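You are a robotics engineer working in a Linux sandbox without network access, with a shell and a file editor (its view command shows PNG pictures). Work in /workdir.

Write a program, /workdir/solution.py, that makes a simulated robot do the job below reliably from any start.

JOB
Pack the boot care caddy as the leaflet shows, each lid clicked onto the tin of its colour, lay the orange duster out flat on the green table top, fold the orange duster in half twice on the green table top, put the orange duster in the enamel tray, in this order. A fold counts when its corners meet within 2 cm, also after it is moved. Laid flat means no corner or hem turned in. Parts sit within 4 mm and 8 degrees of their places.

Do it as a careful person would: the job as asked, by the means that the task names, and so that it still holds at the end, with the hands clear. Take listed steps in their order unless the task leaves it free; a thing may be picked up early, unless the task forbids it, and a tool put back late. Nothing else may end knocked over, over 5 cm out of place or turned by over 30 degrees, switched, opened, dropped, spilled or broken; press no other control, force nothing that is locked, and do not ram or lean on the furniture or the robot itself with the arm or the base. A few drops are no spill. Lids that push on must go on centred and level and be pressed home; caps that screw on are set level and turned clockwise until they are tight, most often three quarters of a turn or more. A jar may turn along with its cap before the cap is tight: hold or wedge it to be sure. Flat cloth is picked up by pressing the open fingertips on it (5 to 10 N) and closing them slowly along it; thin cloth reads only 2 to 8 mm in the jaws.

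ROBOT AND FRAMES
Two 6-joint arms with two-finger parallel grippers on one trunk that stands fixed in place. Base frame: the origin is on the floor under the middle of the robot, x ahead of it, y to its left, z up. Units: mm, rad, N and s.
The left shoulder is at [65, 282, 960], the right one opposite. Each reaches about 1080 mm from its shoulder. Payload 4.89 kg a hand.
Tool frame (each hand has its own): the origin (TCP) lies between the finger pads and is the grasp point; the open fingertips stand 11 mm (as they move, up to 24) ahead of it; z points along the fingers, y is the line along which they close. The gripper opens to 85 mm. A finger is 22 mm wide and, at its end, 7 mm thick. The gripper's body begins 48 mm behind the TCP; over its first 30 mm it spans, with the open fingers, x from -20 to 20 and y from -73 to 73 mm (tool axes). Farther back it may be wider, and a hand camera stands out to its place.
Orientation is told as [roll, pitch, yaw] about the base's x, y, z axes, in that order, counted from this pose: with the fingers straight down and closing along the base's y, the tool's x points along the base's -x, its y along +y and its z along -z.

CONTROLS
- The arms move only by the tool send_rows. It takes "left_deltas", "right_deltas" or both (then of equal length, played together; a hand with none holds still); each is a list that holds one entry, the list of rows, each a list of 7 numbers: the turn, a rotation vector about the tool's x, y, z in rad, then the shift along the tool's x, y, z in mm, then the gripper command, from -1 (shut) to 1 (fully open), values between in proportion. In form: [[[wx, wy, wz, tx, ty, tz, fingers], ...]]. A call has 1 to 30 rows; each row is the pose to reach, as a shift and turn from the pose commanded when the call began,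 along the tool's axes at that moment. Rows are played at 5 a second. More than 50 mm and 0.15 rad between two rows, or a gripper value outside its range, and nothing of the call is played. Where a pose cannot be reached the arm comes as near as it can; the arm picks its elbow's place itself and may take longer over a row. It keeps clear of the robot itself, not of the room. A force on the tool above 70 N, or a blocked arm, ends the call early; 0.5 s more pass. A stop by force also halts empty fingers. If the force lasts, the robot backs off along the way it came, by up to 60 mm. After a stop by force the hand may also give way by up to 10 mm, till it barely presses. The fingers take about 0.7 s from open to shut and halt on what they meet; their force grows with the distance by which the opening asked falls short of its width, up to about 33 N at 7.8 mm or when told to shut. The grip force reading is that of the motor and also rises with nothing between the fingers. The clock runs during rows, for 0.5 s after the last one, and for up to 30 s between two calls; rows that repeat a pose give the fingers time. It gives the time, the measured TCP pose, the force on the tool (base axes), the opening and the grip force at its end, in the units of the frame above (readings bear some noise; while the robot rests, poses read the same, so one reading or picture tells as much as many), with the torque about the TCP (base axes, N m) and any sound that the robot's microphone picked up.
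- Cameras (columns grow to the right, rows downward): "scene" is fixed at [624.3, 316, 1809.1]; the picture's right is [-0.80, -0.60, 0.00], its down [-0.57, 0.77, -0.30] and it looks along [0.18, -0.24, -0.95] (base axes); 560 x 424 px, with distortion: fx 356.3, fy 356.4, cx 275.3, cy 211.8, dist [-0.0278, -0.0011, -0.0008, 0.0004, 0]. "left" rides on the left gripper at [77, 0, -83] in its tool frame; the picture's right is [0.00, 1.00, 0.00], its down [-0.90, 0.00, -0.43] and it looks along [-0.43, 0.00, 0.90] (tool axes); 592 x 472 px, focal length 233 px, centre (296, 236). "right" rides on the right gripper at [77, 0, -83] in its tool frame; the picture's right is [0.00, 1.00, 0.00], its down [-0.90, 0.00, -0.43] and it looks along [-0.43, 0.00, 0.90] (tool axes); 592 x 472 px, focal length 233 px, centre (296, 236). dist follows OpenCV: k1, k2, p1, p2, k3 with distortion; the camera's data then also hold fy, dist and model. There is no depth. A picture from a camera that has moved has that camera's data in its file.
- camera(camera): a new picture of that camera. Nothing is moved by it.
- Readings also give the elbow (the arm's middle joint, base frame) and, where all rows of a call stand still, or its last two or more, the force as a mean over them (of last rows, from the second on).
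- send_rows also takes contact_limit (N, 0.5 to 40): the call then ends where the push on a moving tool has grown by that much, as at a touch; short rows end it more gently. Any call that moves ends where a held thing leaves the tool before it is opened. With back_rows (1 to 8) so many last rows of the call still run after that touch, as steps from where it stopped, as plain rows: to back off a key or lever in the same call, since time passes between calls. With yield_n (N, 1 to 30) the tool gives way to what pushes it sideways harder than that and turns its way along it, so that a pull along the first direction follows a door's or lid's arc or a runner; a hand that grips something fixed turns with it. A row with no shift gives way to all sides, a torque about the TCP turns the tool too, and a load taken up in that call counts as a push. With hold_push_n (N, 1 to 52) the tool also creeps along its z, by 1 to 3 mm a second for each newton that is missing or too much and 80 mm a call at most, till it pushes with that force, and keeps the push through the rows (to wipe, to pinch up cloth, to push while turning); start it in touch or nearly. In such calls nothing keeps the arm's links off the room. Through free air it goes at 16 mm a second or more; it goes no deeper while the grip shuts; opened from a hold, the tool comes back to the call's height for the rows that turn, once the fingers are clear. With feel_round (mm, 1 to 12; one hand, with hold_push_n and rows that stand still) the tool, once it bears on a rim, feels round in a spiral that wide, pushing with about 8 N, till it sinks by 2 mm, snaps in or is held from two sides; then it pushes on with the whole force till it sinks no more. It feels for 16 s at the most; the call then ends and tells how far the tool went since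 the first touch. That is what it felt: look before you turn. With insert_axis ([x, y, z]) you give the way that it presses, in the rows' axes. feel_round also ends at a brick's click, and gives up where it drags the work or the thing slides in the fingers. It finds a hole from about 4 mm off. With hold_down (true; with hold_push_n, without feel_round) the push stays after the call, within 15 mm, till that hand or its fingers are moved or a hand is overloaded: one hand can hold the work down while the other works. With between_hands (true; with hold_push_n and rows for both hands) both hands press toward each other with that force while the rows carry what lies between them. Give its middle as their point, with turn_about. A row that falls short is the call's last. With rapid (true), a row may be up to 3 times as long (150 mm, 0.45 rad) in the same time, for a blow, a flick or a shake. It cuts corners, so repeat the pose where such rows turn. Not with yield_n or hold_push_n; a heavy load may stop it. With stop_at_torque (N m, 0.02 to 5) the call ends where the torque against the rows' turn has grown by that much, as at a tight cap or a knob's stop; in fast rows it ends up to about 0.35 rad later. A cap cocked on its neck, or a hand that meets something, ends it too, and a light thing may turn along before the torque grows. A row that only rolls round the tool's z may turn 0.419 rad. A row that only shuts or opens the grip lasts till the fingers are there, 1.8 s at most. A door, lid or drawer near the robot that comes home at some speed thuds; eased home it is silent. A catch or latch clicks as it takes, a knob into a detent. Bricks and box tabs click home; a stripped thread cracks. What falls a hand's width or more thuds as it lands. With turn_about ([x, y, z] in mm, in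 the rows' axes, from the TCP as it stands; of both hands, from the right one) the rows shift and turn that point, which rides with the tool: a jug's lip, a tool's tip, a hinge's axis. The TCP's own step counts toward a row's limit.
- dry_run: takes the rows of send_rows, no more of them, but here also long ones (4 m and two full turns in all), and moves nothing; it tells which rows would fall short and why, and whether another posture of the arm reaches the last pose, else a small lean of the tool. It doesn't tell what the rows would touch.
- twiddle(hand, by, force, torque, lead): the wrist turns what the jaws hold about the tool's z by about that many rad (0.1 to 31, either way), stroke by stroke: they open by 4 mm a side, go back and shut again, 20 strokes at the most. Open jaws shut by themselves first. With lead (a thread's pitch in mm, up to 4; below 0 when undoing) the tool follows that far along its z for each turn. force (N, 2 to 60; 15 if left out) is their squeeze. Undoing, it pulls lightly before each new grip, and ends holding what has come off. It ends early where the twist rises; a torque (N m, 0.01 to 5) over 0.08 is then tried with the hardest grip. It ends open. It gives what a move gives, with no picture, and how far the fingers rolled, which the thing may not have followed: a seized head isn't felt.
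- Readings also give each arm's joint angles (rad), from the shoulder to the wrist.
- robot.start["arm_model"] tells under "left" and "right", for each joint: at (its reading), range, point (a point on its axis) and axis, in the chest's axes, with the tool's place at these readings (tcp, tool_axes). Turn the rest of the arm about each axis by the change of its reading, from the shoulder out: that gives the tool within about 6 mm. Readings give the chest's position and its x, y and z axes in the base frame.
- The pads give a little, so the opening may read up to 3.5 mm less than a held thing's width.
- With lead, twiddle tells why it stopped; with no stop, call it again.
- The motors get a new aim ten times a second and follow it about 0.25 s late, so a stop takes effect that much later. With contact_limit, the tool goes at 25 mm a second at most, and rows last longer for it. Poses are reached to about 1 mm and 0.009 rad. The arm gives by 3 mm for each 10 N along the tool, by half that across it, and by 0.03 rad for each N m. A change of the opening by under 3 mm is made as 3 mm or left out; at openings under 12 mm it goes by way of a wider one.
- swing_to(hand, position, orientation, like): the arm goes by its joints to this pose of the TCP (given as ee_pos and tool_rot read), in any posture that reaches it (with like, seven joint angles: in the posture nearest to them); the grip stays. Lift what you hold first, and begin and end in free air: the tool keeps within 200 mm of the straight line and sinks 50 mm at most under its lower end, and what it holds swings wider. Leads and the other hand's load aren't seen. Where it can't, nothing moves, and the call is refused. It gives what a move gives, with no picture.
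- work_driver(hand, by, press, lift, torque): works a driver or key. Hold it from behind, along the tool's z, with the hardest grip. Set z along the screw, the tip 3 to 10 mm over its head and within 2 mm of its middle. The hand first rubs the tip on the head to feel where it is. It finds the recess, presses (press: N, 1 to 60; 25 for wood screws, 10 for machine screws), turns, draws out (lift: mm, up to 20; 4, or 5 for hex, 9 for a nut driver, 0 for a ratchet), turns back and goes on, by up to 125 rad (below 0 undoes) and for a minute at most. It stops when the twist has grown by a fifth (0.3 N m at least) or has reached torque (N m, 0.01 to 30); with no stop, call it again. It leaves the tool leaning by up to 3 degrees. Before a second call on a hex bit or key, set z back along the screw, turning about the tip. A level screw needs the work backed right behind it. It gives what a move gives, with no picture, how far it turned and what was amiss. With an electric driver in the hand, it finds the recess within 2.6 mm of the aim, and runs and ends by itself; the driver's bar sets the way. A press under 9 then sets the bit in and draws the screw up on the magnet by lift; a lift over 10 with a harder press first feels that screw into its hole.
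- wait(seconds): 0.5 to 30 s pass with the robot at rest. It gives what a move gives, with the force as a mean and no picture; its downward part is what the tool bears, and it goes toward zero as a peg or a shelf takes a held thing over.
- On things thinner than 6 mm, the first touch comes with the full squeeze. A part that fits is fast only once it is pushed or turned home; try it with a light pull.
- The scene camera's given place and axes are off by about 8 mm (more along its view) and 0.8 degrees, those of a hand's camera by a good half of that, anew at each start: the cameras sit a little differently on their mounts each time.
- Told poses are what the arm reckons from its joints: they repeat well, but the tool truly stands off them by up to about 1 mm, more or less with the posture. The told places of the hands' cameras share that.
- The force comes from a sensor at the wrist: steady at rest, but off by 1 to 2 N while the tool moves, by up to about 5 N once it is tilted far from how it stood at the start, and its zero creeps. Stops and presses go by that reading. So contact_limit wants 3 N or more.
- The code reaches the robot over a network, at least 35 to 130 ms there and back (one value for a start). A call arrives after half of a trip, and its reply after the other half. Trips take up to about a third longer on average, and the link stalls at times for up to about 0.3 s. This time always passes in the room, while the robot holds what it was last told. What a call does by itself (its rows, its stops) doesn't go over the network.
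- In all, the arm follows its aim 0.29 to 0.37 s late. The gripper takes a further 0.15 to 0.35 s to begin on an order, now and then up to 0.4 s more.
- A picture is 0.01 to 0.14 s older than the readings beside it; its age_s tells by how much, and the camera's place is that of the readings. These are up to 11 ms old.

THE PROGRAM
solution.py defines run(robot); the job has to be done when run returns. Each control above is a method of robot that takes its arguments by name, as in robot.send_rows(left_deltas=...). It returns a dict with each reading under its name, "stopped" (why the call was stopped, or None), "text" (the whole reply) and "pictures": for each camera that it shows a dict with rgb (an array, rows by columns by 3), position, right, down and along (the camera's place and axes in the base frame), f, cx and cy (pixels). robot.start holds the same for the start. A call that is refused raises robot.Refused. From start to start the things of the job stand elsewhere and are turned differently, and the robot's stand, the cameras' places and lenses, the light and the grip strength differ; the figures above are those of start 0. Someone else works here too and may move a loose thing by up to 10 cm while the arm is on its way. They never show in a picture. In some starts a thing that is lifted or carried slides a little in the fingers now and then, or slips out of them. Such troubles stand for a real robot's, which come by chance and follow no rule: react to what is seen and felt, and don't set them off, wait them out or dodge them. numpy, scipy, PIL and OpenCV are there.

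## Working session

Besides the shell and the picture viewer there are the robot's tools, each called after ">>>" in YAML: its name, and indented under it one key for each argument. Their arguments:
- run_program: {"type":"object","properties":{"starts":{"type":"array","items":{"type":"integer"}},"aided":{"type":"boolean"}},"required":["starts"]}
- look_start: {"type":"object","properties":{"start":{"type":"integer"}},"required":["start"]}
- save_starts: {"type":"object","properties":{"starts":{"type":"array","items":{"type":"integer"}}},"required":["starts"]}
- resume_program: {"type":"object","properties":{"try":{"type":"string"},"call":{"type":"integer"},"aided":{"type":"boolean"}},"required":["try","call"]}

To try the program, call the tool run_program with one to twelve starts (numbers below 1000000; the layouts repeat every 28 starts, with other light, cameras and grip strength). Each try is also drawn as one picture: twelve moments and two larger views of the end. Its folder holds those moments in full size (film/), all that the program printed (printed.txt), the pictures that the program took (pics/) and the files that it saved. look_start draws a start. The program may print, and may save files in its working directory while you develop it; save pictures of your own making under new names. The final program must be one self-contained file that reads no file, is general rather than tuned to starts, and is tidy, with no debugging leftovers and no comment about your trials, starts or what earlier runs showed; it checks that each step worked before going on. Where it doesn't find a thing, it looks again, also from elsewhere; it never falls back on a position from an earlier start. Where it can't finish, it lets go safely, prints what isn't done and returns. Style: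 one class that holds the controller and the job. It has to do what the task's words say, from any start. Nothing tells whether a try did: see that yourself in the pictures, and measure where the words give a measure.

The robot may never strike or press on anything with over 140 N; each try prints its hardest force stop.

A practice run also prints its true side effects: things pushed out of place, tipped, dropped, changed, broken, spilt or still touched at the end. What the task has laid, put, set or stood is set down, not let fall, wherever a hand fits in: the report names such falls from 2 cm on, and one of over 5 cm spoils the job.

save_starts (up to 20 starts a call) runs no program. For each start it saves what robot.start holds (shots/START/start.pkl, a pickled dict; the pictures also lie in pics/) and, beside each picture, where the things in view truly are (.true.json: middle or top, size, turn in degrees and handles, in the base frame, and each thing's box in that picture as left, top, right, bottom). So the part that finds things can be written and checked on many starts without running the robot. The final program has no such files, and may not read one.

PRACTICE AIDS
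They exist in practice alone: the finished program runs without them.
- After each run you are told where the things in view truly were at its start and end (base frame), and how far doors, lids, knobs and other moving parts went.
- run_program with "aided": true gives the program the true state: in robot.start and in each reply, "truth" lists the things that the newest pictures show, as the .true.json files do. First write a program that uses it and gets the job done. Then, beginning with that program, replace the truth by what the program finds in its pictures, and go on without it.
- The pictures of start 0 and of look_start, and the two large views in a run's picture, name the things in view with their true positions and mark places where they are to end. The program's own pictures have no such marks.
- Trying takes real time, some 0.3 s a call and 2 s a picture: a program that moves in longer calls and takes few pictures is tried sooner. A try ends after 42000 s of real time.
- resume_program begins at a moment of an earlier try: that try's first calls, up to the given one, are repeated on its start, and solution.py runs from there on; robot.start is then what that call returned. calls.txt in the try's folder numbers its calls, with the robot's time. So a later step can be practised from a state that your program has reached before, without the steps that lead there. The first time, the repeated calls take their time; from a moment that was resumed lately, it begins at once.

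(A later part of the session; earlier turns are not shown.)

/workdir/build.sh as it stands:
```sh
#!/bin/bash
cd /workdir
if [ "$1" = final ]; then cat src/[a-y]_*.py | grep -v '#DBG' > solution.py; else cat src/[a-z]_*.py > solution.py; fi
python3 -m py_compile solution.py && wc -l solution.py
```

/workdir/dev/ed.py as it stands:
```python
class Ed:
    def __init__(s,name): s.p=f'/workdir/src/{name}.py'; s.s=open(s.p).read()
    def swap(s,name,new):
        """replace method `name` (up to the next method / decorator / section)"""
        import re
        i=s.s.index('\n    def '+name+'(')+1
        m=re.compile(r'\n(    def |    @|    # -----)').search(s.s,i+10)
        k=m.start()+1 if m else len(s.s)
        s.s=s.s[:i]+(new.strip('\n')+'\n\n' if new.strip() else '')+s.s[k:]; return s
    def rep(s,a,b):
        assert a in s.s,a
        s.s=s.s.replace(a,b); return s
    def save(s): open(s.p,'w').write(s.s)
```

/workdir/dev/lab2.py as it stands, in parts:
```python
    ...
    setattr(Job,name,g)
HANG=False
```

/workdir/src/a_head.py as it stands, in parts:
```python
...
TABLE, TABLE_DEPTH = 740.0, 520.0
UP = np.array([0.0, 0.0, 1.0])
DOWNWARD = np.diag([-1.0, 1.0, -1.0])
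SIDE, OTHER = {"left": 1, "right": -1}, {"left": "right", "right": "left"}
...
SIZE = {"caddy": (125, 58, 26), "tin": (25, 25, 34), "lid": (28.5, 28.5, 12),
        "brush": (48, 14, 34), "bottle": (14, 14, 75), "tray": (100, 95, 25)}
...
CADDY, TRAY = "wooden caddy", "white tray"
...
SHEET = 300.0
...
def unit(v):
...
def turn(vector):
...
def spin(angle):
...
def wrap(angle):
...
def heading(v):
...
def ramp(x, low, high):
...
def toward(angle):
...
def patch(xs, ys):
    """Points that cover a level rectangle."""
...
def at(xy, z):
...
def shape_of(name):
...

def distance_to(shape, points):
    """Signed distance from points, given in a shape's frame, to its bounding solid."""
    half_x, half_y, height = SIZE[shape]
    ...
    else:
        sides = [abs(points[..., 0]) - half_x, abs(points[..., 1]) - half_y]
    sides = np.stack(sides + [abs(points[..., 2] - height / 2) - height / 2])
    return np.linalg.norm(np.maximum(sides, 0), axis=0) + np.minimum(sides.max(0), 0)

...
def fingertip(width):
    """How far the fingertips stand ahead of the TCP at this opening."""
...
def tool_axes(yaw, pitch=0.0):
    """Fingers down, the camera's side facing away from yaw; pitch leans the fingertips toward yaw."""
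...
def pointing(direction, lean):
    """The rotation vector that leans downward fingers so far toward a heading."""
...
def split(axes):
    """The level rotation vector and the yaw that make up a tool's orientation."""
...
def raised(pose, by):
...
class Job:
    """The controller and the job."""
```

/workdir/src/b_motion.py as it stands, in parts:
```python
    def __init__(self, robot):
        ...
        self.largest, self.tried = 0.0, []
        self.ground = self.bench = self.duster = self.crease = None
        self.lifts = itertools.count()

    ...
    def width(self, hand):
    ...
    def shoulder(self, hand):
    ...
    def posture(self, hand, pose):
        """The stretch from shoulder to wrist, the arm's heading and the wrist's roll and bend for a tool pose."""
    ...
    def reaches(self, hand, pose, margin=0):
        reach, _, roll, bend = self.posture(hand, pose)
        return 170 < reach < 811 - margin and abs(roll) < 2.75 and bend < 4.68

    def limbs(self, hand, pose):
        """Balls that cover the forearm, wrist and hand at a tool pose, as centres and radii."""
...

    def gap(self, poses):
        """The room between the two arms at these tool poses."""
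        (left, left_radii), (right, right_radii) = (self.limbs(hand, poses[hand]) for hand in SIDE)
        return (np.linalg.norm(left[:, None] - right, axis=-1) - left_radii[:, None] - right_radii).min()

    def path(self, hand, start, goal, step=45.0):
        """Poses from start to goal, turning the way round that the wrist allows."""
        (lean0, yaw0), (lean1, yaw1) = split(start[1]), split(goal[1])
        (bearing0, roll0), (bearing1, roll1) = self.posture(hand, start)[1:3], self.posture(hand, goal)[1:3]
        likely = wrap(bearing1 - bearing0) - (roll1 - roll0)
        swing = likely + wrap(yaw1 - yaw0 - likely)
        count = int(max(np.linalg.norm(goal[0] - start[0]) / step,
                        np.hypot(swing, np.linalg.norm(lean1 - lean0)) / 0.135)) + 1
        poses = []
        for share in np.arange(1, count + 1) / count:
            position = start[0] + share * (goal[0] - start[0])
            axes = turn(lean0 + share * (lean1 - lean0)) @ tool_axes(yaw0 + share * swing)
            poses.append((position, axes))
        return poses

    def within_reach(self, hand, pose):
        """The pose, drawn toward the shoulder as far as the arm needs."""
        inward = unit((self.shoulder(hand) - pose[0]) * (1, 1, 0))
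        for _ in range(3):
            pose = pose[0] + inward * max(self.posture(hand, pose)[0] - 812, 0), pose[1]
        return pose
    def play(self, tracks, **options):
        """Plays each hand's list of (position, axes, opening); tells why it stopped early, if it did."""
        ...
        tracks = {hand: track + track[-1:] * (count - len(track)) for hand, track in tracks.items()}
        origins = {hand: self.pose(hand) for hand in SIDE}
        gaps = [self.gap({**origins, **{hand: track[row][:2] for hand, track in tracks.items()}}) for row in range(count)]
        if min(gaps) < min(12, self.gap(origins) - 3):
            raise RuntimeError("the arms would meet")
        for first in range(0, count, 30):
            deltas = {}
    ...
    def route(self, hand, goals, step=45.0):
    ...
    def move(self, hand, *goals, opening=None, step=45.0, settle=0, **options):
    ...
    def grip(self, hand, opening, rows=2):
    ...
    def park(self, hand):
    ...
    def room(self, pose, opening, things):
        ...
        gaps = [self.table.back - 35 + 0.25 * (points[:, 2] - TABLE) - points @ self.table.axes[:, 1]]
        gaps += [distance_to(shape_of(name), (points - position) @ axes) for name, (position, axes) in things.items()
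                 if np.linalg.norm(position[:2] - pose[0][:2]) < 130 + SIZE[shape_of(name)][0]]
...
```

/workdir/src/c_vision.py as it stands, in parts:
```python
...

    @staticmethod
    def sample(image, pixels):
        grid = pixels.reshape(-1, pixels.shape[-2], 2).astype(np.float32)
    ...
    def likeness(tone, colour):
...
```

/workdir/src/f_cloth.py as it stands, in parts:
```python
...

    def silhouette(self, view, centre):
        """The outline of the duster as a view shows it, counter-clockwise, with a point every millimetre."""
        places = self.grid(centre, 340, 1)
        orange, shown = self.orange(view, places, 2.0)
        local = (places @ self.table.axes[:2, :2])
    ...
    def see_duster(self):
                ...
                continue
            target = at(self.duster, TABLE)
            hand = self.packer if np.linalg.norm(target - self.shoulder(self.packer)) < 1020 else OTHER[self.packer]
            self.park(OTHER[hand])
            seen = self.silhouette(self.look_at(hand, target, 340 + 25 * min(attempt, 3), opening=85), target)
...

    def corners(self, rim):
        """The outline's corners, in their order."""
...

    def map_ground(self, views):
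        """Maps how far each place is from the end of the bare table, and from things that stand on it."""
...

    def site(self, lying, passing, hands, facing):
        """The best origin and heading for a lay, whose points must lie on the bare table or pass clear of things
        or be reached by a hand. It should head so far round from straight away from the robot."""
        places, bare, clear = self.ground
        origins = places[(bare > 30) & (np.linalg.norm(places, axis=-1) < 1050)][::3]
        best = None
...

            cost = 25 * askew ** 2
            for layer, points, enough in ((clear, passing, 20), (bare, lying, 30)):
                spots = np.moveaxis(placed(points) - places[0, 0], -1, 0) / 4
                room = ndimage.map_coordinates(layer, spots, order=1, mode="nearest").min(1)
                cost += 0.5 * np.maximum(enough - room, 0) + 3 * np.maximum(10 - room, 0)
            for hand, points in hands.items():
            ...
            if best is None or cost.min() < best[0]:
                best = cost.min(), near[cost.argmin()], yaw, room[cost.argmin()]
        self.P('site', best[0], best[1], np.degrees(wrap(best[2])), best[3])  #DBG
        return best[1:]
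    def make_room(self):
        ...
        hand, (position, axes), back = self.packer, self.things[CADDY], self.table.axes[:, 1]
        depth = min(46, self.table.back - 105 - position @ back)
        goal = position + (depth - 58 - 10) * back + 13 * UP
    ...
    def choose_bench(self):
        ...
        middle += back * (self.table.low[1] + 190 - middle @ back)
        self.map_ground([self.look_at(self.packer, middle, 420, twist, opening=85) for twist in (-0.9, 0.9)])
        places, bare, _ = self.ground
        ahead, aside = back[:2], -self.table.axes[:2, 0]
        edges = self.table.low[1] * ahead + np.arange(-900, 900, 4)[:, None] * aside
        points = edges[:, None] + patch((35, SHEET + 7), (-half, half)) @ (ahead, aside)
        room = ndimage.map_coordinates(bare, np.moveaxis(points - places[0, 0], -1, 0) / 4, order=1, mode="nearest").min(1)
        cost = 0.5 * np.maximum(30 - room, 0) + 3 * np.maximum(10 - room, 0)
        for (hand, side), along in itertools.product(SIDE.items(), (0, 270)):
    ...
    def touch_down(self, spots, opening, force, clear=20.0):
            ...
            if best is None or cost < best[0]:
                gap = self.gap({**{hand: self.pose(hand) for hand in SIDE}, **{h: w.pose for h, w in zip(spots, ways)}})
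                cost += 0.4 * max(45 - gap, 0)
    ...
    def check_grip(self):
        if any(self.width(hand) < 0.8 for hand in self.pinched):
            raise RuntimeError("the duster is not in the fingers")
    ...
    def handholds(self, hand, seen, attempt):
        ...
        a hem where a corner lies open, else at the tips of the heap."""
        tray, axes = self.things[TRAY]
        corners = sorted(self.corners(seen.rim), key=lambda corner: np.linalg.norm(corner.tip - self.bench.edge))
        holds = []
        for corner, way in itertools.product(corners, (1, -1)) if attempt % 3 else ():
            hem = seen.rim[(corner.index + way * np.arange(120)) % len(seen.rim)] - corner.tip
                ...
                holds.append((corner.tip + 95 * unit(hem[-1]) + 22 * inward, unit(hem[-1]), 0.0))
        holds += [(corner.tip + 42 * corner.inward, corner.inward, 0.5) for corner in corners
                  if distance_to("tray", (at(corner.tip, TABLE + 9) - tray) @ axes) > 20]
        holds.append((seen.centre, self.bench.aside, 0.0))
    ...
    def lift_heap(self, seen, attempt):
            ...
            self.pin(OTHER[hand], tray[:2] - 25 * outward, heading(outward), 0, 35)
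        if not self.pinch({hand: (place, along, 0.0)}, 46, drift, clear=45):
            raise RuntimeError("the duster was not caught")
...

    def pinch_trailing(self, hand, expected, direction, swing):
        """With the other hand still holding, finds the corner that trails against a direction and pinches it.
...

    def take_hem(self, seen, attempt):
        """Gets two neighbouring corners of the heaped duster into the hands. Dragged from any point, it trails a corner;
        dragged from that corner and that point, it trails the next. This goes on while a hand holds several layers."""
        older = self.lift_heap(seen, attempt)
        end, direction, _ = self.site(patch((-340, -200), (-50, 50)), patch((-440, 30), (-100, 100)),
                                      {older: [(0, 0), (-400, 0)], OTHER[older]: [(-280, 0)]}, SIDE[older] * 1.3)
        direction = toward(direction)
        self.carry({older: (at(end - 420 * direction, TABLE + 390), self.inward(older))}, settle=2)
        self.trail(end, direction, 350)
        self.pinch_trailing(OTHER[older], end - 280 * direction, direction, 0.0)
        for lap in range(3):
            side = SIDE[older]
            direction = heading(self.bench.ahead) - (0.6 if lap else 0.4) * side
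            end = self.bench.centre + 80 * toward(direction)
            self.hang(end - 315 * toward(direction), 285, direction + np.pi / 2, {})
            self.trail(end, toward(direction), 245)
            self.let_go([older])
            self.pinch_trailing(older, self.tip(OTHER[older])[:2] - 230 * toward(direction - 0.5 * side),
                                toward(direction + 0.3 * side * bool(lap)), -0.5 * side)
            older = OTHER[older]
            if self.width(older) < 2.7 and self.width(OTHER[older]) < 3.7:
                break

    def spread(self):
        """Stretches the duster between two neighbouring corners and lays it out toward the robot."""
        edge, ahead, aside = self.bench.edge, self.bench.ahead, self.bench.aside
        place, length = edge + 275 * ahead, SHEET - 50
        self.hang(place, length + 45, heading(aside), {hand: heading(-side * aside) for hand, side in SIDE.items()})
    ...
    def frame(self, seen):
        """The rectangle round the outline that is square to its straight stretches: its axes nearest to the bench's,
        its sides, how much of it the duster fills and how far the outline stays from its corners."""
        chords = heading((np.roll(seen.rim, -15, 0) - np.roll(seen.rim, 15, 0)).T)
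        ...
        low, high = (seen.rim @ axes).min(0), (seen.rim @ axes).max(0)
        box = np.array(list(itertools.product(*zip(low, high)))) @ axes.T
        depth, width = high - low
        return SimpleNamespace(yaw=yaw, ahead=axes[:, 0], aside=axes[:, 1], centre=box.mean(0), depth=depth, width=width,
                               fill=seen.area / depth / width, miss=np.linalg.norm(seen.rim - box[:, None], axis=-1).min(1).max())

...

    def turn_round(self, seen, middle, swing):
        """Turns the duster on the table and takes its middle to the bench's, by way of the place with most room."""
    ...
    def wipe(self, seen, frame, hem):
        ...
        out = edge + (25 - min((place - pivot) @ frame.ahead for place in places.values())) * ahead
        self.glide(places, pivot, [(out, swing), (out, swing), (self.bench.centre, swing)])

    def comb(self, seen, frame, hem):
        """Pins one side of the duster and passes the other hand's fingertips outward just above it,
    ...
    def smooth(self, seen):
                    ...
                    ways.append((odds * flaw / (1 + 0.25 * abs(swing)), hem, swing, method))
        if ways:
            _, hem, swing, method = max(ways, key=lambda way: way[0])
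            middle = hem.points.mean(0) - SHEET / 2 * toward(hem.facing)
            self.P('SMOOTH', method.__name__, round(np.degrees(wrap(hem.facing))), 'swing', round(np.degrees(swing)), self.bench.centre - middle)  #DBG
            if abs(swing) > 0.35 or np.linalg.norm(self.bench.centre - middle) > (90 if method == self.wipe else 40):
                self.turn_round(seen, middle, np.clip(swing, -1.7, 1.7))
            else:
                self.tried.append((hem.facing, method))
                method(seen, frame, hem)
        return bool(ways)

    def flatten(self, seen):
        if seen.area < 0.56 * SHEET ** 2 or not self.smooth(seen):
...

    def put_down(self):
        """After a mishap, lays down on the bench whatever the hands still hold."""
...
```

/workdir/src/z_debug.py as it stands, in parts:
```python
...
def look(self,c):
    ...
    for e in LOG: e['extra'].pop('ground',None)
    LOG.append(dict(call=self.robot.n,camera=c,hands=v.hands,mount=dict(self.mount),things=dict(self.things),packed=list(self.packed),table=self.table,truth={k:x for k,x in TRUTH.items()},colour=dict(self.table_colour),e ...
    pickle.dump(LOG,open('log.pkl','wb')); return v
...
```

```bash
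cd /workdir && cat > dev/e4.py <<'EOF'
from ed import Ed
e=Ed('f_cloth')
e.rep('''def silhouette(self, view, centre):''','''def silhouette(self, view, centre, level=2.0):''').rep("self.orange(view, places, 2.0)","self.orange(view, places, level)")
e.rep('''            target = at(self.duster, TABLE)
            hand = self.packer if np.linalg.norm(target - self.shoulder(self.packer)) < 1020 else OTHER[self.packer]
''','''            hand = self.packer if np.linalg.norm(self.duster - self.shoulder(self.packer)[:2]) < 995 else OTHER[self.packer]
            target = at(self.duster + 25 * unit(self.shoulder(hand)[:2] - self.duster), TABLE)
''')
e.rep('''    def corners(self, rim):''','''    def outermost(self, seen, direction):
        return self.corner(seen.rim, np.argmax(seen.rim @ direction)).tip

    def corners(self, rim):''')
e.rep('''    def map_ground(self, views):''','''    def find_edge(self, views):
        """Measures the line of the table's front edge closely."""
        table = self.table
        places = (np.arange(table.low[0], table.high[0], 6)[:, None, None] * table.axes[:2, 0]
                  + (table.low[1] + np.arange(-30, 30, 0.5))[:, None] * table.axes[:2, 1])
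        points = []
        for view in views:
            tone, shown = self.plan_view(view, places, TABLE)
            green = self.likeness(tone, "table") > 0.5
            change = np.linalg.norm(ndimage.gaussian_filter1d(tone, 3, axis=1, order=1), axis=-1)
            clean = shown.all(1) & green[:, -20:].all(1) & ~green[:, :20].any(1) & (self.likeness(tone, "cloth") < 0.5).all(1)
            points += list(places[clean, change[clean].argmax(1)])
        self.P('edge points', len(points), table.low[1], np.degrees(heading(table.axes[:, 1])))  #DBG
        if len(points) > 30:
            along, point = cv2.fitLine(np.float32(points), cv2.DIST_L1, 0, 0.01, 0.001).reshape(2, 2)
            table.axes = spin(heading(along * np.sign(along @ table.axes[:2, 0])))
            table.low[1] = point @ table.axes[:2, 1]
            self.P('edge', table.low[1], np.degrees(heading(table.axes[:, 1])), np.percentile(points @ table.axes[:2, 1], (10, 30, 70, 90)))  #DBG

    def map_ground(self, views):''')
e.rep('''        self.map_ground([self.look_at(self.packer, middle, 420, twist, opening=85) for twist in (-0.9, 0.9)])
        places, bare, _ = self.ground
        ahead, aside = back[:2], -self.table.axes[:2, 0]
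''','''        views = [self.look_at(self.packer, middle, 420, twist, opening=85) for twist in (-0.9, 0.9)]
        self.map_ground(views)
        self.find_edge(views)
        ahead, aside = self.table.axes[:2, 1], -self.table.axes[:2, 0]
''')
e.rep('''        points = edges[:, None] + patch((35, SHEET + 7), (-half, half)) @ (ahead, aside)
        room = ndimage.map_coordinates(bare, np.moveaxis(points - places[0, 0], -1, 0) / 4, order=1, mode="nearest").min(1)
''','''        room = self.leeway(edges[:, None] + patch((35, SHEET + 7), (-half, half)) @ (ahead, aside))[0]
''')
e.rep('''    def site(self, lying''','''    def leeway(self, points):
        """For each set of points, how far it stays from the end of the bare table, and from things."""
        places, *layers = self.ground
        spots = np.moveaxis(points - places[0, 0], -1, 0) / 4
        return [ndimage.map_coordinates(layer, spots, order=1, mode="nearest").min(-1) for layer in layers]

    def site(self, lying''')
e.rep("        places, bare, clear = self.ground\n        origins","        places, bare, _ = self.ground\n        origins")
e.rep('''            cost = 25 * askew ** 2
            for layer, points, enough in ((clear, passing, 20), (bare, lying, 30)):
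                spots = np.moveaxis(placed(points) - places[0, 0], -1, 0) / 4
                room = ndimage.map_coordinates(layer, spots, order=1, mode="nearest").min(1)
''','''            cost = 25 * askew ** 2
            for room, enough in ((self.leeway(placed(passing))[1], 20), (self.leeway(placed(lying))[0], 30)):
''')
e.rep("best = cost.min(), near[cost.argmin()], yaw, room[cost.argmin()]","best = cost.min(), near[cost.argmin()], toward(yaw)").rep("np.degrees(wrap(best[2])), best[3])","np.degrees(heading(best[2])))")
e.rep("depth = min(46, self.table.back","depth = min(38, self.table.back")
e.swap('pinch','''
    def pinch(self, hand, place, inward, opening, drift, swing=0.0, twist=0.0, force=6.0, clear=20.0):
        """Pinches cloth with the fingers' row twisted so far from a direction. While they close, the hand drifts
        by a share of their way: at a half, the inner finger stays where it is. If it catches nothing, it rises again."""
        way = self.touch_down({hand: (place, toward(heading(inward) + twist), swing)}, opening, force, clear)[hand]
        self.dbg2('pressed')  #DBG
        drift = drift * at(inward, 0)
        if self.gap({hand: (way.pose[0] + opening * drift, way.pose[1])}) < 16:
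            drift = np.zeros(3)
        for _ in range(6):
            opening, (position, axes) = min(opening, self.width(hand)), self.pose(hand)
            widths = [*np.arange(opening, 2.5, -4.0)[1:], 0, 0, 0]
            if not self.play({hand: [(position + (opening - width) * drift, axes, width) for width in widths]}, hold_push_n=force):
                break
        self.dbg2('pinched')  #DBG
        self.pinched[hand] = way.flip * np.pi / 2 + twist
        if not 1.4 < self.width(hand) < 25:
            self.play({hand: [(*raised(self.pose(hand), 8), 0.0)]})
            self.let_go([hand])
        return hand in self.pinched
''')
e.rep("gap = self.gap({**{hand: self.pose(hand) for hand in SIDE}, **{h: w.pose for h, w in zip(spots, ways)}})","gap = self.gap({hand: way.pose for hand, way in zip(spots, ways)})")
e.swap('glide','''
    def glide(self, places, pivot, course, force=5.0, apart=0.0):
        """Slides and turns the duster under the shut fingertips of both hands, which press on these places and
        draw apart by so much. The course lists where the pivot goes and how far the duster has turned by then."""
        across = heading(places["left"] - places["right"])
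        self.touch_down({hand: (place, toward(across + np.pi / 2), course[-1][1]) for hand, place in places.items()}, 0.0, force)
        steps = [(pivot, 0.0)]
        for goal, swing in course + course[-1:]:
            start, turned = steps[-1]
            count = int(max(np.linalg.norm(goal - start) / 15, abs(swing - turned) / 0.1)) + 1
            steps += [(start + share * (goal - start), turned + share * (swing - turned))
                      for share in np.arange(1, count + 1) / count]
        tracks = {}
        for hand, side in SIDE.items():
            position, axes = self.pose(hand)
            pivots = np.linspace(pivot, pivot - side * apart / 2 * toward(across), len(steps) - 1)
            tracks[hand] = [(at(place, 0) + spin(swing) @ (position - at(origin, 0)), spin(swing) @ axes, 0.0)
                            for (place, swing), origin in zip(steps[1:], pivots)]
        try:
            self.play(tracks, hold_push_n=force)
            self.dbg2('glided')  #DBG
            self.duster = course[-1][0]
        finally:
            self.rise(places)
''')
e.rep("if not self.pinch({hand: (place, along, 0.0)}, 46, drift, clear=45):","if not self.pinch(hand, place, along, 46, drift, clear=45):")
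e.rep('''        tray, axes = self.things[TRAY]
        caught = (distance_to("tray", (np.c_[seen.rim, 0 * seen.rim[:, 0] + TABLE + 9] - tray) @ axes).min() < 15
                  and np.linalg.norm(tray - self.shoulder(OTHER[hand])) < 1110)
''','''        tray = self.things[TRAY][0]
        caught = (self.outside_tray(seen.rim).min() < 15 and np.linalg.norm(place - tray[:2]) > 110
                  and np.linalg.norm(tray - self.shoulder(OTHER[hand])) < 1110)
''')
e.rep('''        tray, axes = self.things[TRAY]
        corners = sorted(''','''        corners = sorted(''')
e.rep('''for corner in corners
                  if distance_to("tray", (at(corner.tip, TABLE + 9) - tray) @ axes) > 20]''','''for corner in corners if self.outside_tray(corner.tip) > 20]''')
e.rep('''    @staticmethod
    def corner(rim, index):''','''    def outside_tray(self, places):
        """How far places lie outside the tray's rim."""
        position, axes = self.things[TRAY]
        return (abs((places - position[:2]) @ axes[:2, :2]) - SIZE["tray"][:2]).max(-1)

    @staticmethod
    def corner(rim, index):''')
e.swap('pinch_trailing','''
    def give_way(self, hand, place):
        """Leans a pinching hand so that the other one has room over a place."""
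        tip, yaw = self.tip(hand), split(self.pose(hand)[1])[1]

        def worth(lean):
            pose = self.leaned(hand, tip, turn(lean) @ tool_axes(yaw))
            gap = min(self.gap({hand: pose, OTHER[hand]: self.leaned(OTHER[hand], at(place, TABLE + height), DOWNWARD)})
                      for height in (0, 135))
            return self.room(pose, 0, self.things) > 5, min(gap, 110) - 20 * np.linalg.norm(lean)

        lean = max((pointing(angle, size) for angle in np.arange(8) * np.pi / 4 for size in (0, 0.25, 0.5)), key=worth)
        self.P('give way', lean * 10, worth(lean), worth(0 * lean))  #DBG
        self.sweep({hand: (tip, yaw, lean)})

    def pinch_trailing(self, hand, expected, drags, swing):
        """With the other hand still holding, finds the corner that trails farthest behind the places from which
        the duster was dragged, and pinches it: lightly at first, for one layer, then harder and the other way across.
        Tells whether it did: a duster that already lies well open is left alone."""
        self.give_way(OTHER[hand], expected)
        seen = self.silhouette(self.look_at(hand, at(expected, TABLE), 300, opening=85), expected)
        self.dbg_cloth(seen)  #DBG
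        if seen is None:
            raise RuntimeError("the duster's corner is not to be seen")
        if seen.area > 0.62 * SHEET ** 2:
            return False
        lags = np.linalg.norm(seen.rim[:, None] - drags, axis=-1)
        corner = self.corner(seen.rim, np.argmax(lags.sum(1) + 3 * np.minimum(lags[:, 0], 150)))
        if np.linalg.norm(corner.tip - expected) > 50:
            self.give_way(OTHER[hand], corner.tip + 40 * corner.inward)
        for twist, opening, force in ((0, 40, 3.5), (0, 48, 6.0), (np.pi / 2, 48, 6.0), (0, 72, 6.0)):
            if self.pinch(hand, corner.tip + (18 + opening / 2) * corner.inward, corner.inward, opening,
                          0.0 if twist else 0.5, swing, twist, force):
                return True
        raise RuntimeError("the duster's corner was not caught")
''')
e.swap('take_hem','''
    def take_hem(self, seen, attempt):
        """Gets two neighbouring corners of the heaped duster into the hands, unless it opens out on the way.
        Dragged from any point, it trails a corner; dragged from that corner and that point, it trails the next.
        This goes on while a hand holds several layers."""
        older = self.lift_heap(seen, attempt)
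        end, direction = self.site(patch((-340, -200), (-50, 50)), patch((-440, 30), (-100, 100)),
                                   {older: [(0, 0), (-400, 0)], OTHER[older]: [(-280, 0)]}, SIDE[older] * 1.3)
        self.carry({older: (at(end - 420 * direction, TABLE + 390), self.inward(older))}, settle=2)
        self.trail(end, direction, 350)
        if not self.pinch_trailing(OTHER[older], end - 280 * direction, [end], 0.0):
            return False
        for lap in range(4):
            side = SIDE[older]
            direction = heading(self.bench.ahead) - (0.6 if lap else 0.4) * side
            end = self.bench.centre + 80 * toward(direction)
            self.hang(end - 315 * toward(direction), 285, direction + np.pi / 2, {})
            self.trail(end, toward(direction), 245)
            drags = [self.tip(OTHER[older])[:2], self.tip(older)[:2]]
            self.let_go([older])
            if not self.pinch_trailing(older, drags[0] - 230 * toward(direction - 0.5 * side), drags, -0.5 * side):
                return False
            older = OTHER[older]
            if self.width(older) < 2.9 and self.width(OTHER[older]) < (2.9 if lap < 2 else 3.7):
                break
        return True
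''')
e.swap('turn_round','''
    def turn_round(self, seen, middle, swing, force=5.0):
        """Turns the duster about a middle where it has room for that, and takes that middle to the bench's."""
        bench = self.bench
        spots = bench.centre + patch((-66, 0), (-90, 90)) @ (bench.ahead, bench.aside)
        swept = np.concatenate([(seen.rim[::10] - middle) @ spin(-share * swing)[:2, :2] for share in np.linspace(0, 1, 9)])
        bare, clear = self.leeway(spots[:, None] + swept)
        row = toward(heading(bench.aside) - swing / 2)
        places = {hand: self.on_cloth(seen, seen.centre + side * 105 * row) for hand, side in SIDE.items()}
        nearest = min((place - middle) @ spin(-share * swing)[:2, :2] @ bench.ahead for place in places.values() for share in (0, 1))
        spot = spots[np.argmin(np.maximum(12 - clear, 0) + 0.05 * np.maximum(-bare, 0)
                               + 0.1 * np.linalg.norm(spots - bench.centre, axis=1)
                               + 5 * np.maximum(18 - nearest - (spots - bench.edge) @ bench.ahead, 0))]
        self.P('detour', spot - bench.centre)  #DBG
        self.glide(places, middle, [(spot, 0.0), (spot, swing), (bench.centre, swing)], force)
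        self.tried = [(facing + swing, method) for facing, method in self.tried]
''')
e.rep("(self.bench.centre, swing)])\n\n    def comb","(self.bench.centre, swing)],\n                   apart=np.clip(SHEET - frame.width, 0, 25))\n\n    def comb")
e.rep('''        if ways:
            _, hem, swing, method = max(ways, key=lambda way: way[0])
            middle = hem.points.mean(0) - SHEET / 2 * toward(hem.facing)
            self.P('SMOOTH', method.__name__, round(np.degrees(wrap(hem.facing))), 'swing', round(np.degrees(swing)), self.bench.centre - middle)  #DBG
            if abs(swing) > 0.35 or np.linalg.norm(self.bench.centre - middle) > (90 if method == self.wipe else 40):
                self.turn_round(seen, middle, np.clip(swing, -1.7, 1.7))
            else:
                self.tried.append((hem.facing, method))
                method(seen, frame, hem)
        return bool(ways)
''','''        if not ways:
            return False
        _, hem, swing, method = max(ways, key=lambda way: way[0])
        goal = hem.facing + swing
        self.tried.append((hem.facing, method))
        for _ in range(3):
            middle = hem.points.mean(0) - SHEET / 2 * toward(hem.facing)
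            self.P('SMOOTH', method.__name__, round(np.degrees(wrap(hem.facing))), 'swing', round(np.degrees(swing)), self.bench.centre - middle)  #DBG
            if abs(swing) < 0.35 and np.linalg.norm(self.bench.centre - middle) < (90 if method == self.wipe else 40):
                method(seen, frame, hem)
                break
            swing = np.clip(swing, -1.7, 1.7)
            self.turn_round(seen, middle, swing)
            seen = self.see_duster()
            if self.lies_flat(seen):
                break
            frame = self.frame(seen)
            hem = self.hem(seen, hem.facing + swing + wrap(4 * (frame.yaw - hem.facing - swing)) / 4)
            swing = wrap(goal - hem.facing)
        return True
''')
i=e.s.index('    def flatten(self, seen):'); k=e.s.index('    def put_down(self):')
e.s=e.s[:i]+'''    def lies_flat(self, seen):
        """Tells whether the duster shows its full size and four sharp corners."""
        tips = np.array([corner.tip for corner in self.corners(seen.rim) if corner.blunt < 6])
        return len(tips) == 4 and seen.area > 0.94 * SHEET ** 2 and all(
            np.linalg.norm(tips - np.roll(tips, step, 0), axis=1).min() > 0.955 * SHEET * np.sqrt(step) for step in (1, 2))

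    def square_up(self, seen):
        frame = self.frame(seen)
        self.turn_round(seen, frame.centre, wrap(heading(self.bench.ahead) - frame.yaw))

    def flatten(self, seen):
        if self.lies_flat(seen):
            self.square_up(seen)
        elif seen.area < 0.56 * SHEET ** 2 or not self.smooth(seen):
            self.largest, self.tried = 0.0, []
            if self.take_hem(seen, next(self.lifts)):
                self.spread()

    # ---------------------------------------------------------------- folding

    def present(self, seen, length, jut):
        """Slides the duster, which is about so long, until its near side juts out evenly over the table's edge.
        Gives how it is seen then, and its length."""
        bench, frame = self.bench, self.frame(seen)
        length = max(np.ptp(np.percentile(seen.rim @ frame.ahead, (5, 95))), length - 3)
        goal = bench.edge + (length / 2 - jut - 4 * (self.misses % 3)) * bench.ahead
        for _ in range(4):
            frame = self.frame(seen)
            middle = frame.centre + frame.ahead * (np.percentile((seen.rim - frame.centre) @ frame.ahead, 95) - length / 2)
            swing = wrap(heading(bench.ahead) - frame.yaw)
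            self.P('present', length, goal - middle, np.degrees(swing))  #DBG
            if abs((goal - middle) @ bench.ahead) + abs(swing) * frame.width / 2 < 6 and abs((goal - middle) @ bench.aside) < 40:
                return seen, length
            self.glide({hand: middle + (60 - length / 2) * frame.ahead + side * max(0.37 * frame.width, 52) * frame.aside
                        for hand, side in SIDE.items()}, middle, [(goal, swing)], 10.0)
            seen = self.see_duster()
        raise RuntimeError("the duster does not slide into place")

    @staticmethod
    def jaw(hand, direction, lean, toe):
        """The yaw and lean of a hand that leans toward a heading with one finger over the other,
        toed in by an angle and with its camera on the outer side."""
        yaw = direction - SIDE[hand] * np.pi / 2
        tilt, turned = split(turn(pointing(direction, lean)) @ tool_axes(yaw, toe))
        return yaw + wrap(turned - yaw), tilt

    def clasp(self, seen, toes, inset, layers):
        """Takes the jutting corners by their faces, so far in from the duster's sides: the lower finger scoops
        them up and stays where it is while the upper one comes down. Gives the places of the fingertips."""
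        edge, ahead, aside = self.bench.edge, self.bench.ahead, self.bench.aside
        along, across = ((seen.rim - edge) @ np.transpose([ahead, aside])).T
        across = across[(along > 0) & (along < 25)]
        places = {hand: edge - (2.5 + 10 * abs(toe)) * ahead + SIDE[hand] * ((SIDE[hand] * across).max() - inset) * aside
                  for hand, toe in toes.items()}

        def station(out, height, opening):
            stances = {}
            for hand, toe in toes.items():
                yaw, tilt = self.jaw(hand, heading(ahead), leans[hand], toe)
                axes = turn(tilt) @ tool_axes(yaw)
                middle = axes @ (0, opening / 2 * np.sign(axes[2, 1]), fingertip(0) - fingertip(opening))
                stances[hand] = at(places[hand] - out * ahead, TABLE + height) + middle, yaw, tilt
            return stances

        def within_reach(hand, tip, yaw, tilt):
            return self.reaches(hand, self.leaned(hand, tip, turn(tilt) @ tool_axes(yaw)))

        leans = dict.fromkeys(toes, 1.25)
        for hand in toes:
            while leans[hand] > 0.9 and not within_reach(hand, *station(42, -38, 64)[hand]):
                leans[hand] -= 0.05
        self.P('clasp', places, leans)  #DBG
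        self.sweep(station(42, 80, 64), step=45, opening=64)
        self.sweep(station(42, -38, 64), station(12, -38, 64), settle=1)
        self.sweep(station(-2, -36, 64), station(7, -22, 64), station(10, -8, 64), station(0, -2, 64), step=7, settle=1)
        self.dbg_peek(toes, 'scooped')  #DBG
        for opening in (48, 32, 16):
            self.sweep(station(0, -2, opening), opening=opening, settle=1)
        self.sweep(station(0, 1, 0), opening=0, settle=3)
        self.dbg2('clasped')  #DBG
        if min(self.width(hand) for hand in toes) < layers - 0.3:
            self.misses += 1
            self.sweep(station(0, -2, 16), opening=16, settle=3)
            self.sweep(station(42, -2, 16), station(42, 140, 16), step=20)
            raise RuntimeError("the duster's corners were not caught")
        self.pinched = {hand: -SIDE[hand] * np.pi / 2 for hand in toes}
        return places

    def fold(self, seen, layers):
        """Lifts the duster by its near corners, drapes it back on the table with the other two toward the robot,
        and lays the ones it holds on those."""
        edge, ahead, aside = self.bench.edge, self.bench.ahead, self.bench.aside
        seen, length = self.present(seen, SHEET, 26)
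        toes = {hand: 0.25 - side * np.clip(wrap(heading(edge) - heading(ahead)) / 4, -0.35, 0.35) for hand, side in SIDE.items()}
        places, low = self.clasp(seen, toes, 16, layers), 12 + 8 * max(toes.values())

        def lead(*course, **options):
            self.sweep(*[{hand: (at(places[hand] + along * ahead, TABLE + height), *self.jaw(hand, heading(ahead), lean, toe))
                          for hand, toe in toes.items()} for along, height, lean in course], **options)
            self.check_grip()

        lead((5, 60, 0.9), (0, 150, 0.4), (-38, 304, 0.1), step=25, settle=2)
        lead((-38, 195, 0.1), (60, 168, 0), (222, 137, 0), step=22, settle=1)
        lead((187, 107, 0.3), (142, 66, 0.7), step=15, settle=2)
        shifts = []
        for hand, side in SIDE.items():
            below = self.silhouette(self.look(hand), places[hand], 5.0)
            self.dbg_cloth(below)  #DBG
            if below:
                shifts.append(self.outermost(below, side * aside - ahead) - self.outermost(seen, side * aside + ahead) + length * ahead)
        self.P('shifts', shifts)  #DBG
        shifts = [shift for shift in shifts if np.linalg.norm(shift - 70 * ahead) < 45]
        if not shifts:
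            raise RuntimeError("the duster's lower corners are not to be seen")
        row = places["left"] - places["right"]
        middle = places["right"] + row / 2 + np.mean(shifts, 0) @ (np.outer(ahead, ahead) + 0.5 * np.outer(aside, aside))
        row = np.linalg.norm(row) * unit(row + shifts[0] - shifts[-1])
        places = {hand: middle + side * row / 2 for hand, side in SIDE.items()}
        lead((10, 35, 0.9), (0, low, 1.0), step=12, settle=2)
        self.dbg_peek(toes, 'over')  #DBG
        self.pinched.clear()
        lead((0, low + 3, 1.0), opening=14, settle=3)
        lead((-34, low + 5, 1.0), step=9)
        lead((-40, 140, 0.6))
        self.duster = middle + 50 * ahead

    def fold_first(self, seen):
        frame = self.frame(seen)
        if abs(wrap(heading(self.bench.ahead) - frame.yaw)) > 0.2 or np.linalg.norm(frame.centre - self.bench.centre) > 70:
            return self.square_up(seen)
        self.loose = heading(-self.bench.ahead)
        self.fold(seen, 1)

    def tray_hand(self):
        return min(SIDE, key=lambda hand: np.linalg.norm(self.things[TRAY][0] - self.shoulder(hand)))

    def fold_second(self, seen):
        """Turns the folded duster's loose hems to the side of the hand that will stow it; once they are there, folds it."""
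        frame = self.frame(seen)
        self.loose += wrap(2 * (frame.yaw + np.pi / 2 * (frame.depth > frame.width) - self.loose)) / 2
        swing = wrap(heading(SIDE[self.tray_hand()] * self.bench.aside) - self.loose)
        if abs(swing) < 0.2:
            return self.fold(seen, 2)
        self.turn_round(seen, frame.centre, swing, 8.0)
        self.loose += swing

    def stow(self, seen):
        """Lifts the folded duster by its four corners and lays it down along a diagonal of the tray."""
        self.see_tray([])
        seen, _ = self.present(seen, SHEET / 2, 31)
        hand, (tray, axes) = self.tray_hand(), self.things[TRAY]
        self.park(OTHER[hand])
        place = self.clasp(seen, {hand: 0.5}, 20, 4)[hand]
        diagonal = heading(self.bench.ahead - SIDE[hand] * self.bench.aside)

        def stations(origin, direction, *course):
            return [{hand: (at(origin[:2] + along * toward(direction), TABLE + height),
                            *self.jaw(hand, direction, lean, 0.5 - np.pi / 4))} for along, height, lean in course]

        def strain(direction):
            tip, yaw, tilt = stations(tray, direction, (100, 225, 0))[0][hand]
            reach, _, roll, _ = self.posture(hand, (tip + fingertip(0) * UP, turn(tilt) @ tool_axes(yaw)))
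            return max(reach - 806, 0) / 60 + abs(direction - diagonal) + 9 * (abs(roll) > 2.7)

        direction = min(diagonal + wrap(heading(axes[:, 0]) + np.arange(1, 8, 2) * np.pi / 4 - diagonal), key=strain)
        self.P('stow', np.degrees([diagonal, direction]), strain(direction))  #DBG
        self.sweep(*stations(place, diagonal, (10, 60, 0.8), (60, 150, 0.3), (80, 225, 0)),
                   *stations(tray, direction, (100, 225, 0)), step=23, settle=3)
        self.check_grip()
        self.dbg_peek([hand], 'hang')  #DBG
        self.sweep(*stations(tray, direction, (90, 186, 0), (40, 155, 0.2), (-35, 85, 0.5), (-66, 20, 0.65)), step=15, settle=2)
        self.dbg_peek([hand], 'laid')  #DBG
        self.pinched.clear()
        self.grip(hand, 16, 4)
        self.sweep(*stations(tray, direction, (-96, 58, 0.65)), step=9)
        self.sweep(*stations(tray, direction, (-106, 140, 0.4)))
        self.duster = tray[:2]

    def progress(self, seen, before):
        """How many of the duster's four steps are seen to be done, when so many were before the last move."""
        frame = self.frame(seen)
        short, long = sorted((frame.depth, frame.width))
        juts = ((seen.rim - self.bench.edge) @ self.bench.ahead).min() < -5
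        outside = self.outside_tray(seen.rim)
        corners = self.corners(seen.rim)  #DBG
        self.P('frame', round(np.degrees(heading(frame.ahead)), 1), round(frame.depth), round(frame.width), 'area', round(seen.area / 900, 1), 'fill', round(frame.fill, 3), 'blunt', np.array([c.blunt for c in corners]), np.degrees([c.angle for c in corners]).round(), 'juts' * bool(juts), round(outside.max()))  #DBG
        if self.lies_flat(seen) and not juts or before == 1 and seen.area > (0.87 if juts else 0.92) * SHEET ** 2:
            return 1
        if before and short < 170 and long > 265 and frame.fill > 0.9:
            return 2
        if before > 1 and long < 180 and frame.fill > 0.85 and (outside.min() > 0 or outside.max() < 10):
            return 3 if outside.min() > 0 else 4
        return 0

'''+e.s[k:]
e.rep('''        its sides, how much of it the duster fills and how far the outline stays from its corners."""''','''        its sides and how much of it the duster fills."""''')
e.rep('''        box = np.array(list(itertools.product(*zip(low, high)))) @ axes.T
''','').rep('''centre=box.mean(0), depth=depth, width=width,
                               fill=seen.area / depth / width, miss=np.linalg.norm(seen.rim - box[:, None], axis=-1).min(1).max())''','''centre=axes @ (low + high) / 2,
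                               depth=depth, width=width, fill=seen.area / depth / width)''')
e.rep("self.width(hand) < 0.8","self.width(hand) < 0.7")
e.save()

m=Ed('b_motion')
m.rep("self.ground = self.bench = self.duster = self.crease = None\n        self.lifts = itertools.count()","self.ground = self.bench = self.duster = self.loose = None\n        self.lifts, self.misses = itertools.count(), 0")
m.swap('gap','''
    def gap(self, poses):
        """The room between the two arms at these tool poses; a hand without one stays where it is."""
        (left, left_radii), (right, right_radii) = (self.limbs(hand, poses.get(hand) or self.pose(hand)) for hand in SIDE)
        return (np.linalg.norm(left[:, None] - right, axis=-1) - left_radii[:, None] - right_radii).min()

    def passable(self, tracks):
        """Tells whether the arms keep clear of each other along these tracks."""
        least = min(12, self.gap({}) - 3)
        return all(self.gap({hand: row[:2] for hand, row in zip(tracks, rows)}) >= least for rows in zip(*tracks.values()))

    def dodge(self, hand, track):
        """A free hand's track, bent round the other arm where it is high enough; it ends as near to its goal as it can."""
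        rows = [(*self.pose(hand), track[0][2])] + track
        for size, angle in itertools.product((45, 90, 160, 260), (0, 0.8, -0.8, 1.6, -1.6, 2.4, -2.4)):
            offset = at(size * toward(SIDE[hand] * (np.pi / 2 + angle)), 0)
            poses = self.route(hand, [(position + ramp(position[2] - TABLE, 45, 130) * offset, axes) for position, axes, _ in rows], 49)
            if self.passable({hand: poses}) and all(
                    pose[0][2] < TABLE + 50 or not self.table or self.room(pose, 85, self.things) > 0 for pose in poses):
                back = self.path(hand, poses[-1], track[-1][:2], 25)
                poses += itertools.takewhile(lambda pose: self.gap({hand: pose}) > 16, back)
                self.P('dodge', hand, size, angle, poses[-1][0] - track[-1][0])  #DBG
                return [(*pose, track[-1][2]) for pose in poses + poses[-1:] * 2]
        raise RuntimeError("the arms would meet")
''')
m.rep('''        origins = {hand: self.pose(hand) for hand in SIDE}
        gaps = [self.gap({**origins, **{hand: track[row][:2] for hand, track in tracks.items()}}) for row in range(count)]
        if min(gaps) < min(12, self.gap(origins) - 3):
            raise RuntimeError("the arms would meet")
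''','''        if not self.passable(tracks):
            if options or any(hand in self.pinched for hand in tracks):
                raise RuntimeError("the arms would meet")
            return any([self.play({hand: self.dodge(hand, track)}) for hand, track in tracks.items()])
        origins = {hand: self.pose(hand) for hand in SIDE}
''')
m.rep('''        gaps += [distance_to(shape_of(name), (points - position) @ axes) for name, (position, axes) in things.items()''','''        gaps += [distance_to(shape_of(name), (points - position) @ axes, name == TRAY) for name, (position, axes) in things.items()''')
m.rep("abs(roll) < 2.75","abs(roll) < 2.75")
m.save()
h=Ed('a_head')
h.rep('''def distance_to(shape, points):
    """Signed distance from points, given in a shape's frame, to its bounding solid."""''','''def distance_to(shape, points, hollow=False):
    """Signed distance from points, given in a shape's frame, to its bounding solid or to the walls of that."""''')
h.rep('''    sides = np.stack(sides + [abs''','''    if hollow:
        sides = [abs(np.max(sides, 0) + 6) - 6]
    sides = np.stack(sides + [abs''').save()
z=Ed('z_debug')
z.rep("crease=self.crease","loose=self.loose").rep("HANG=False\n","""HANG=False
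def dbg_peek(self,hands,tag):
    if not PEEK: return
    for h in hands:
        v=self.look(h); c=self.project(v,self.tip(h)).round().astype(int); half=130
        im=np.ascontiguousarray(np.asarray(v.lens['rgb'])[max(c[1]-half,0):c[1]+half,max(c[0]-half,0):c[0]+half,::-1])
        im=cv2.resize(im,(440,440),interpolation=cv2.INTER_CUBIC)[::-1,::-1].copy()
        cv2.imwrite(f'near_{self.robot.n:03}.png',cv2.putText(im,h+' '+tag,(3,432),0,.6,(0,255,255),1))
    self.dbg_cloth(None)
PEEK=True; Job.dbg_peek=dbg_peek
""").save()
EOF
cd dev && python3 e4.py && cd .. && ./build.sh && cat dev/res.sh dev/off.py && head -30 dev/lab2.py && grep -n "def plan_view" -A14 src/c_vision.py && grep -n "def likeness" -A28 src/c_vision.py
```

```text
2114 solution.py
#!/bin/bash
# res.sh EXPFILE RUN... : solution for resumed tries (state of the last look of each run)
cd /workdir; ./build.sh >/dev/null
X=$1; shift
python3 - "$@" >> solution.py <<'P'
import sys,pickle,base64
S={}
for r in sys.argv[1:]:
    r,_,c=r.partition(':')
    L=pickle.load(open(f'/workdir/runs/{r}/log.pkl','rb')); e=L[-1]
    lines=[l.split() for l in open(f'/workdir/runs/{r}/calls.txt') if l.split() and l.split()[0].isdigit()]
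    t=float([l for l in lines if not c or l[0]==c][-1][1])
    S[t]=dict(mount=e['mount'],things=e['things'],packed=e['packed'],table=e['table'],table_colour=e['colour'],calibrated=set(e['mount']),**e.get('extra',{}))
print('STATE=',repr(base64.b64encode(pickle.dumps(S)).decode()))
P
cat $X >> solution.py; python3 -m py_compile solution.py
import sys,json,pickle,glob,time,numpy as np,cv2
sys.path.insert(0,'/workdir/dev'); sys.path.insert(0,'/workdir')
from ut import load
from mont import mont
np.set_printoptions(precision=2,suppress=True,linewidth=200)
src=''.join(open(f).read() for f in sorted(glob.glob('/workdir/src/[a-y]_*.py')))
exec(compile(src,'sol','exec'),globals())
NAMES={'boot care caddy':'wooden caddy','black polish tin':'black tin','red polish tin':'red tin','green polish tin':'green tin','black tin lid':'black lid','red tin lid':'red lid','green tin lid':'green lid','black shoe brush':'black brush','yellow shoe brush':'yellow brush','leather oil bottle':'oil bottle'}
def truth(s):
    T={}
    for c in ['scene','left','right']:
        for t in json.load(open(f'/workdir/shots/{s}/pics/000_{c}.true.json'))['things']: T[NAMES.get(t['name'],t['name'])]=t
    return T
CAM=np.array([[0,1,0],[-0.9024,0,-0.4309],[-0.4309,0,0.9024]]).T
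def blank():
    j=Job.__new__(Job); j.table_colour={}; j.mount={}; j.things={}; j.table=None; j.calibrated=set(); j.dbg_hand=lambda *a:None; j.dbg_caddy=lambda *a:None; j.packed=[]; j.packer='left'; j.state={'chest position':[0,0,960.]}; return j
def getview(j,path,width=85):
    p=load(path); cam=path[:-4].split('_')[-1]
    A=np.array([p['right'],p['down'],p['along']]).T; R=A@CAM.T; pos=p['position']-R@LENS
    j.pose=lambda h:(pos,R); j.width=lambda h:width
    return j.prepare(cam,p)
def draw(j,view,fits,scale=1,mask=True):
    im=np.ascontiguousarray(np.asarray(view.lens['rgb'])[:,:,::-1]); im=cv2.resize(im,None,fx=scale,fy=scale,interpolation=cv2.INTER_CUBIC)
    if mask:
        cs,_=cv2.findContours(cv2.resize((view.free<.5).astype(np.uint8),None,fx=scale,fy=scale),cv2.RETR_LIST,cv2.CHAIN_APPROX_SIMPLE); cv2.drawContours(im,cs,-1,(255,0,255),1)
    for n,f in fits.items():
        if f is None: continue
        px=(j.project(view,f.pose[0]+f.local@f.pose[1].T)+.5)*scale-.5
        for q in px: cv2.circle(im,tuple(np.round(q*16).astype(int)),8,(255,255,0),-1,cv2.LINE_AA,4)
        cv2.putText(im,f'{n} {f.support:.2f}',tuple((px.mean(0)+[-30,-15*scale]).astype(int)),0,.4,(0,0,255),1)
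    return im
def replay(run):
    L=pickle.load(open(f'/workdir/runs/{run}/log.pkl','rb'))
    fs=[f for f in sorted(glob.glob(f'/workdir/runs/{run}/pics/*.png'),key=lambda f:int(f.split('/')[-1].split('_')[0])) if not f.split('/')[-1].startswith('000_')]
    assert len(fs)>=len(L),(len(fs),len(L))
    for e,f in zip(L,fs): e['file']=f
    return {e['call']:e for e in L}
def restore(e,mount=None):
    j=blank(); j.mount=dict(mount or e['mount']); j.things=dict(e['things']); j.calibrated=set(j.mount); j.packed=list(e['packed']); j.table=e['table']; j.table_colour=dict(e['colour'])
    j.pose=lambda h:e['hands'][h][:2]; j.width=lambda h:e['hands'][h][2]
    return j,j.prepare(e['camera'],load(e['file']))
def tpose(t,n):
    return np.array(t['centre'])-UP*SIZE[shape_of(n)][2]/2,spin(np.radians(t['yaw']))
def snap(j,tag,hands=('right',),box=(200,380,206,386)):
    for h in hands:
        v=j.look(h); a,b,c,d=box
        im=cv2.resize(np.ascontiguousarray(np.asarray(v.lens['rgb'])[a:b,c:d,::-1]),(440,440),interpolation=cv2.INTER_CUBIC)
        cv2.imwrite(f'near_{j.robot.n:03}.png',cv2.putText(im,h+' '+tag,(3,432),0,.6,(0,255,255),1))
    d=TRUTH['orange duster']; j.P('SNAP',tag,'open',d['lies_open'],'top',d['top_z']-740,(DT()-(0,0,740)).astype(int).tolist(),'@',d['call'])
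def wrapsnap(name,after=True,hands=('right',),box=(170,350,206,386)):
    f=getattr(Job,name)
    def g(s,*a,**k):
        r=f(s,*a,**k); snap(s,name,hands,box); return r
    setattr(Job,name,g)
HANG=False
65:    def plan_view(self, view, places, z, image=None):
66-        """What a view shows at these places on the level z, and where it shows anything."""
67-        pixels = self.project(view, np.dstack([places, np.full(places.shape[:2], z)]))
68-        return self.sample(view.tone if image is None else image, pixels), self.sample(view.free, pixels) > 0.99
69-
70-    @staticmethod
71-    def likeness(tone, colour):
72-        """From 0 to 1, how well tones fit a named colour."""
73-        red, blue, light = tone[..., 0], tone[..., 1], tone[..., 2]
74-        tests = {
75-            "table": lambda: ramp(red, 0.11, 0.05) * ramp(red, -0.25, -0.15) * ramp(abs(blue), 0.16, 0.09),
76-            "green": lambda: ramp(red, 0.07, 0.0),
77-            "red": lambda: ramp(red, 0.22, 0.3) * ramp(blue, -0.06, 0.03),
78-            "black": lambda: (ramp(red, 0.04, 0.09) * ramp(blue, 0.03, 0.08) * ramp(red - blue, 0.2, 0.1)
79-                              * ramp(light, 0.15, 0.0)),
71:    def likeness(tone, colour):
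72-        """From 0 to 1, how well tones fit a named colour."""
73-        red, blue, light = tone[..., 0], tone[..., 1], tone[..., 2]
74-        tests = {
75-            "table": lambda: ramp(red, 0.11, 0.05) * ramp(red, -0.25, -0.15) * ramp(abs(blue), 0.16, 0.09),
76-            "green": lambda: ramp(red, 0.07, 0.0),
77-            "red": lambda: ramp(red, 0.22, 0.3) * ramp(blue, -0.06, 0.03),
78-            "black": lambda: (ramp(red, 0.04, 0.09) * ramp(blue, 0.03, 0.08) * ramp(red - blue, 0.2, 0.1)
79-                              * ramp(light, 0.15, 0.0)),
80-            "yellow": lambda: ramp(red, 0.08, 0.14) * ramp(red, 0.5, 0.4) * ramp(light, -0.15, 0.0)
81-                              * ramp(red - blue + 0.5 * light, 0.2, 0.28) * ramp(red - blue, 0.06, 0.12),
82-            "pale": lambda: ramp(red, 0.04, 0.09) * ramp(red, 0.42, 0.32) * ramp(light, 0.02, 0.12),
83-            "orange": lambda: ramp(red, 0.25, 0.38) * ramp(blue, 0.08, -0.02),
84-            "cloth": lambda: (ramp(red - blue + 0.3 * np.minimum(light, 0), 0.3, 0.44) * ramp(red, 0.1, 0.2)
85-                              * ramp(blue, 0.03, -0.07)),
86-            "brown": lambda: ramp(red, 0.3, 0.45) * ramp(light, 0.1, -0.1),
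87-            "white": lambda: ramp(red, 0.05, 0.1) * ramp(blue, -0.02, 0.05) * ramp(light, -0.05, 0.1)}
88-        return tests[colour]()
89-
90-    # ---------------------------------------------------------------- fitting shapes to edges
91-
92-    def in_sight(self, view, points, others):
93-        """Which points lie in the picture, with neither the gripper nor one of the others before them."""
94-        shown = self.sample(view.free, self.project(view, points)) > 0.99
95-        rays = points + unit(view.eye - points) * np.arange(4, 100, 4)[:, None, None]
96-        for name, (position, axes) in others.items():
97-            shown &= distance_to(shape_of(name), (rays - position) @ axes).min(0) > 1.5
98-        return shown
99-
```

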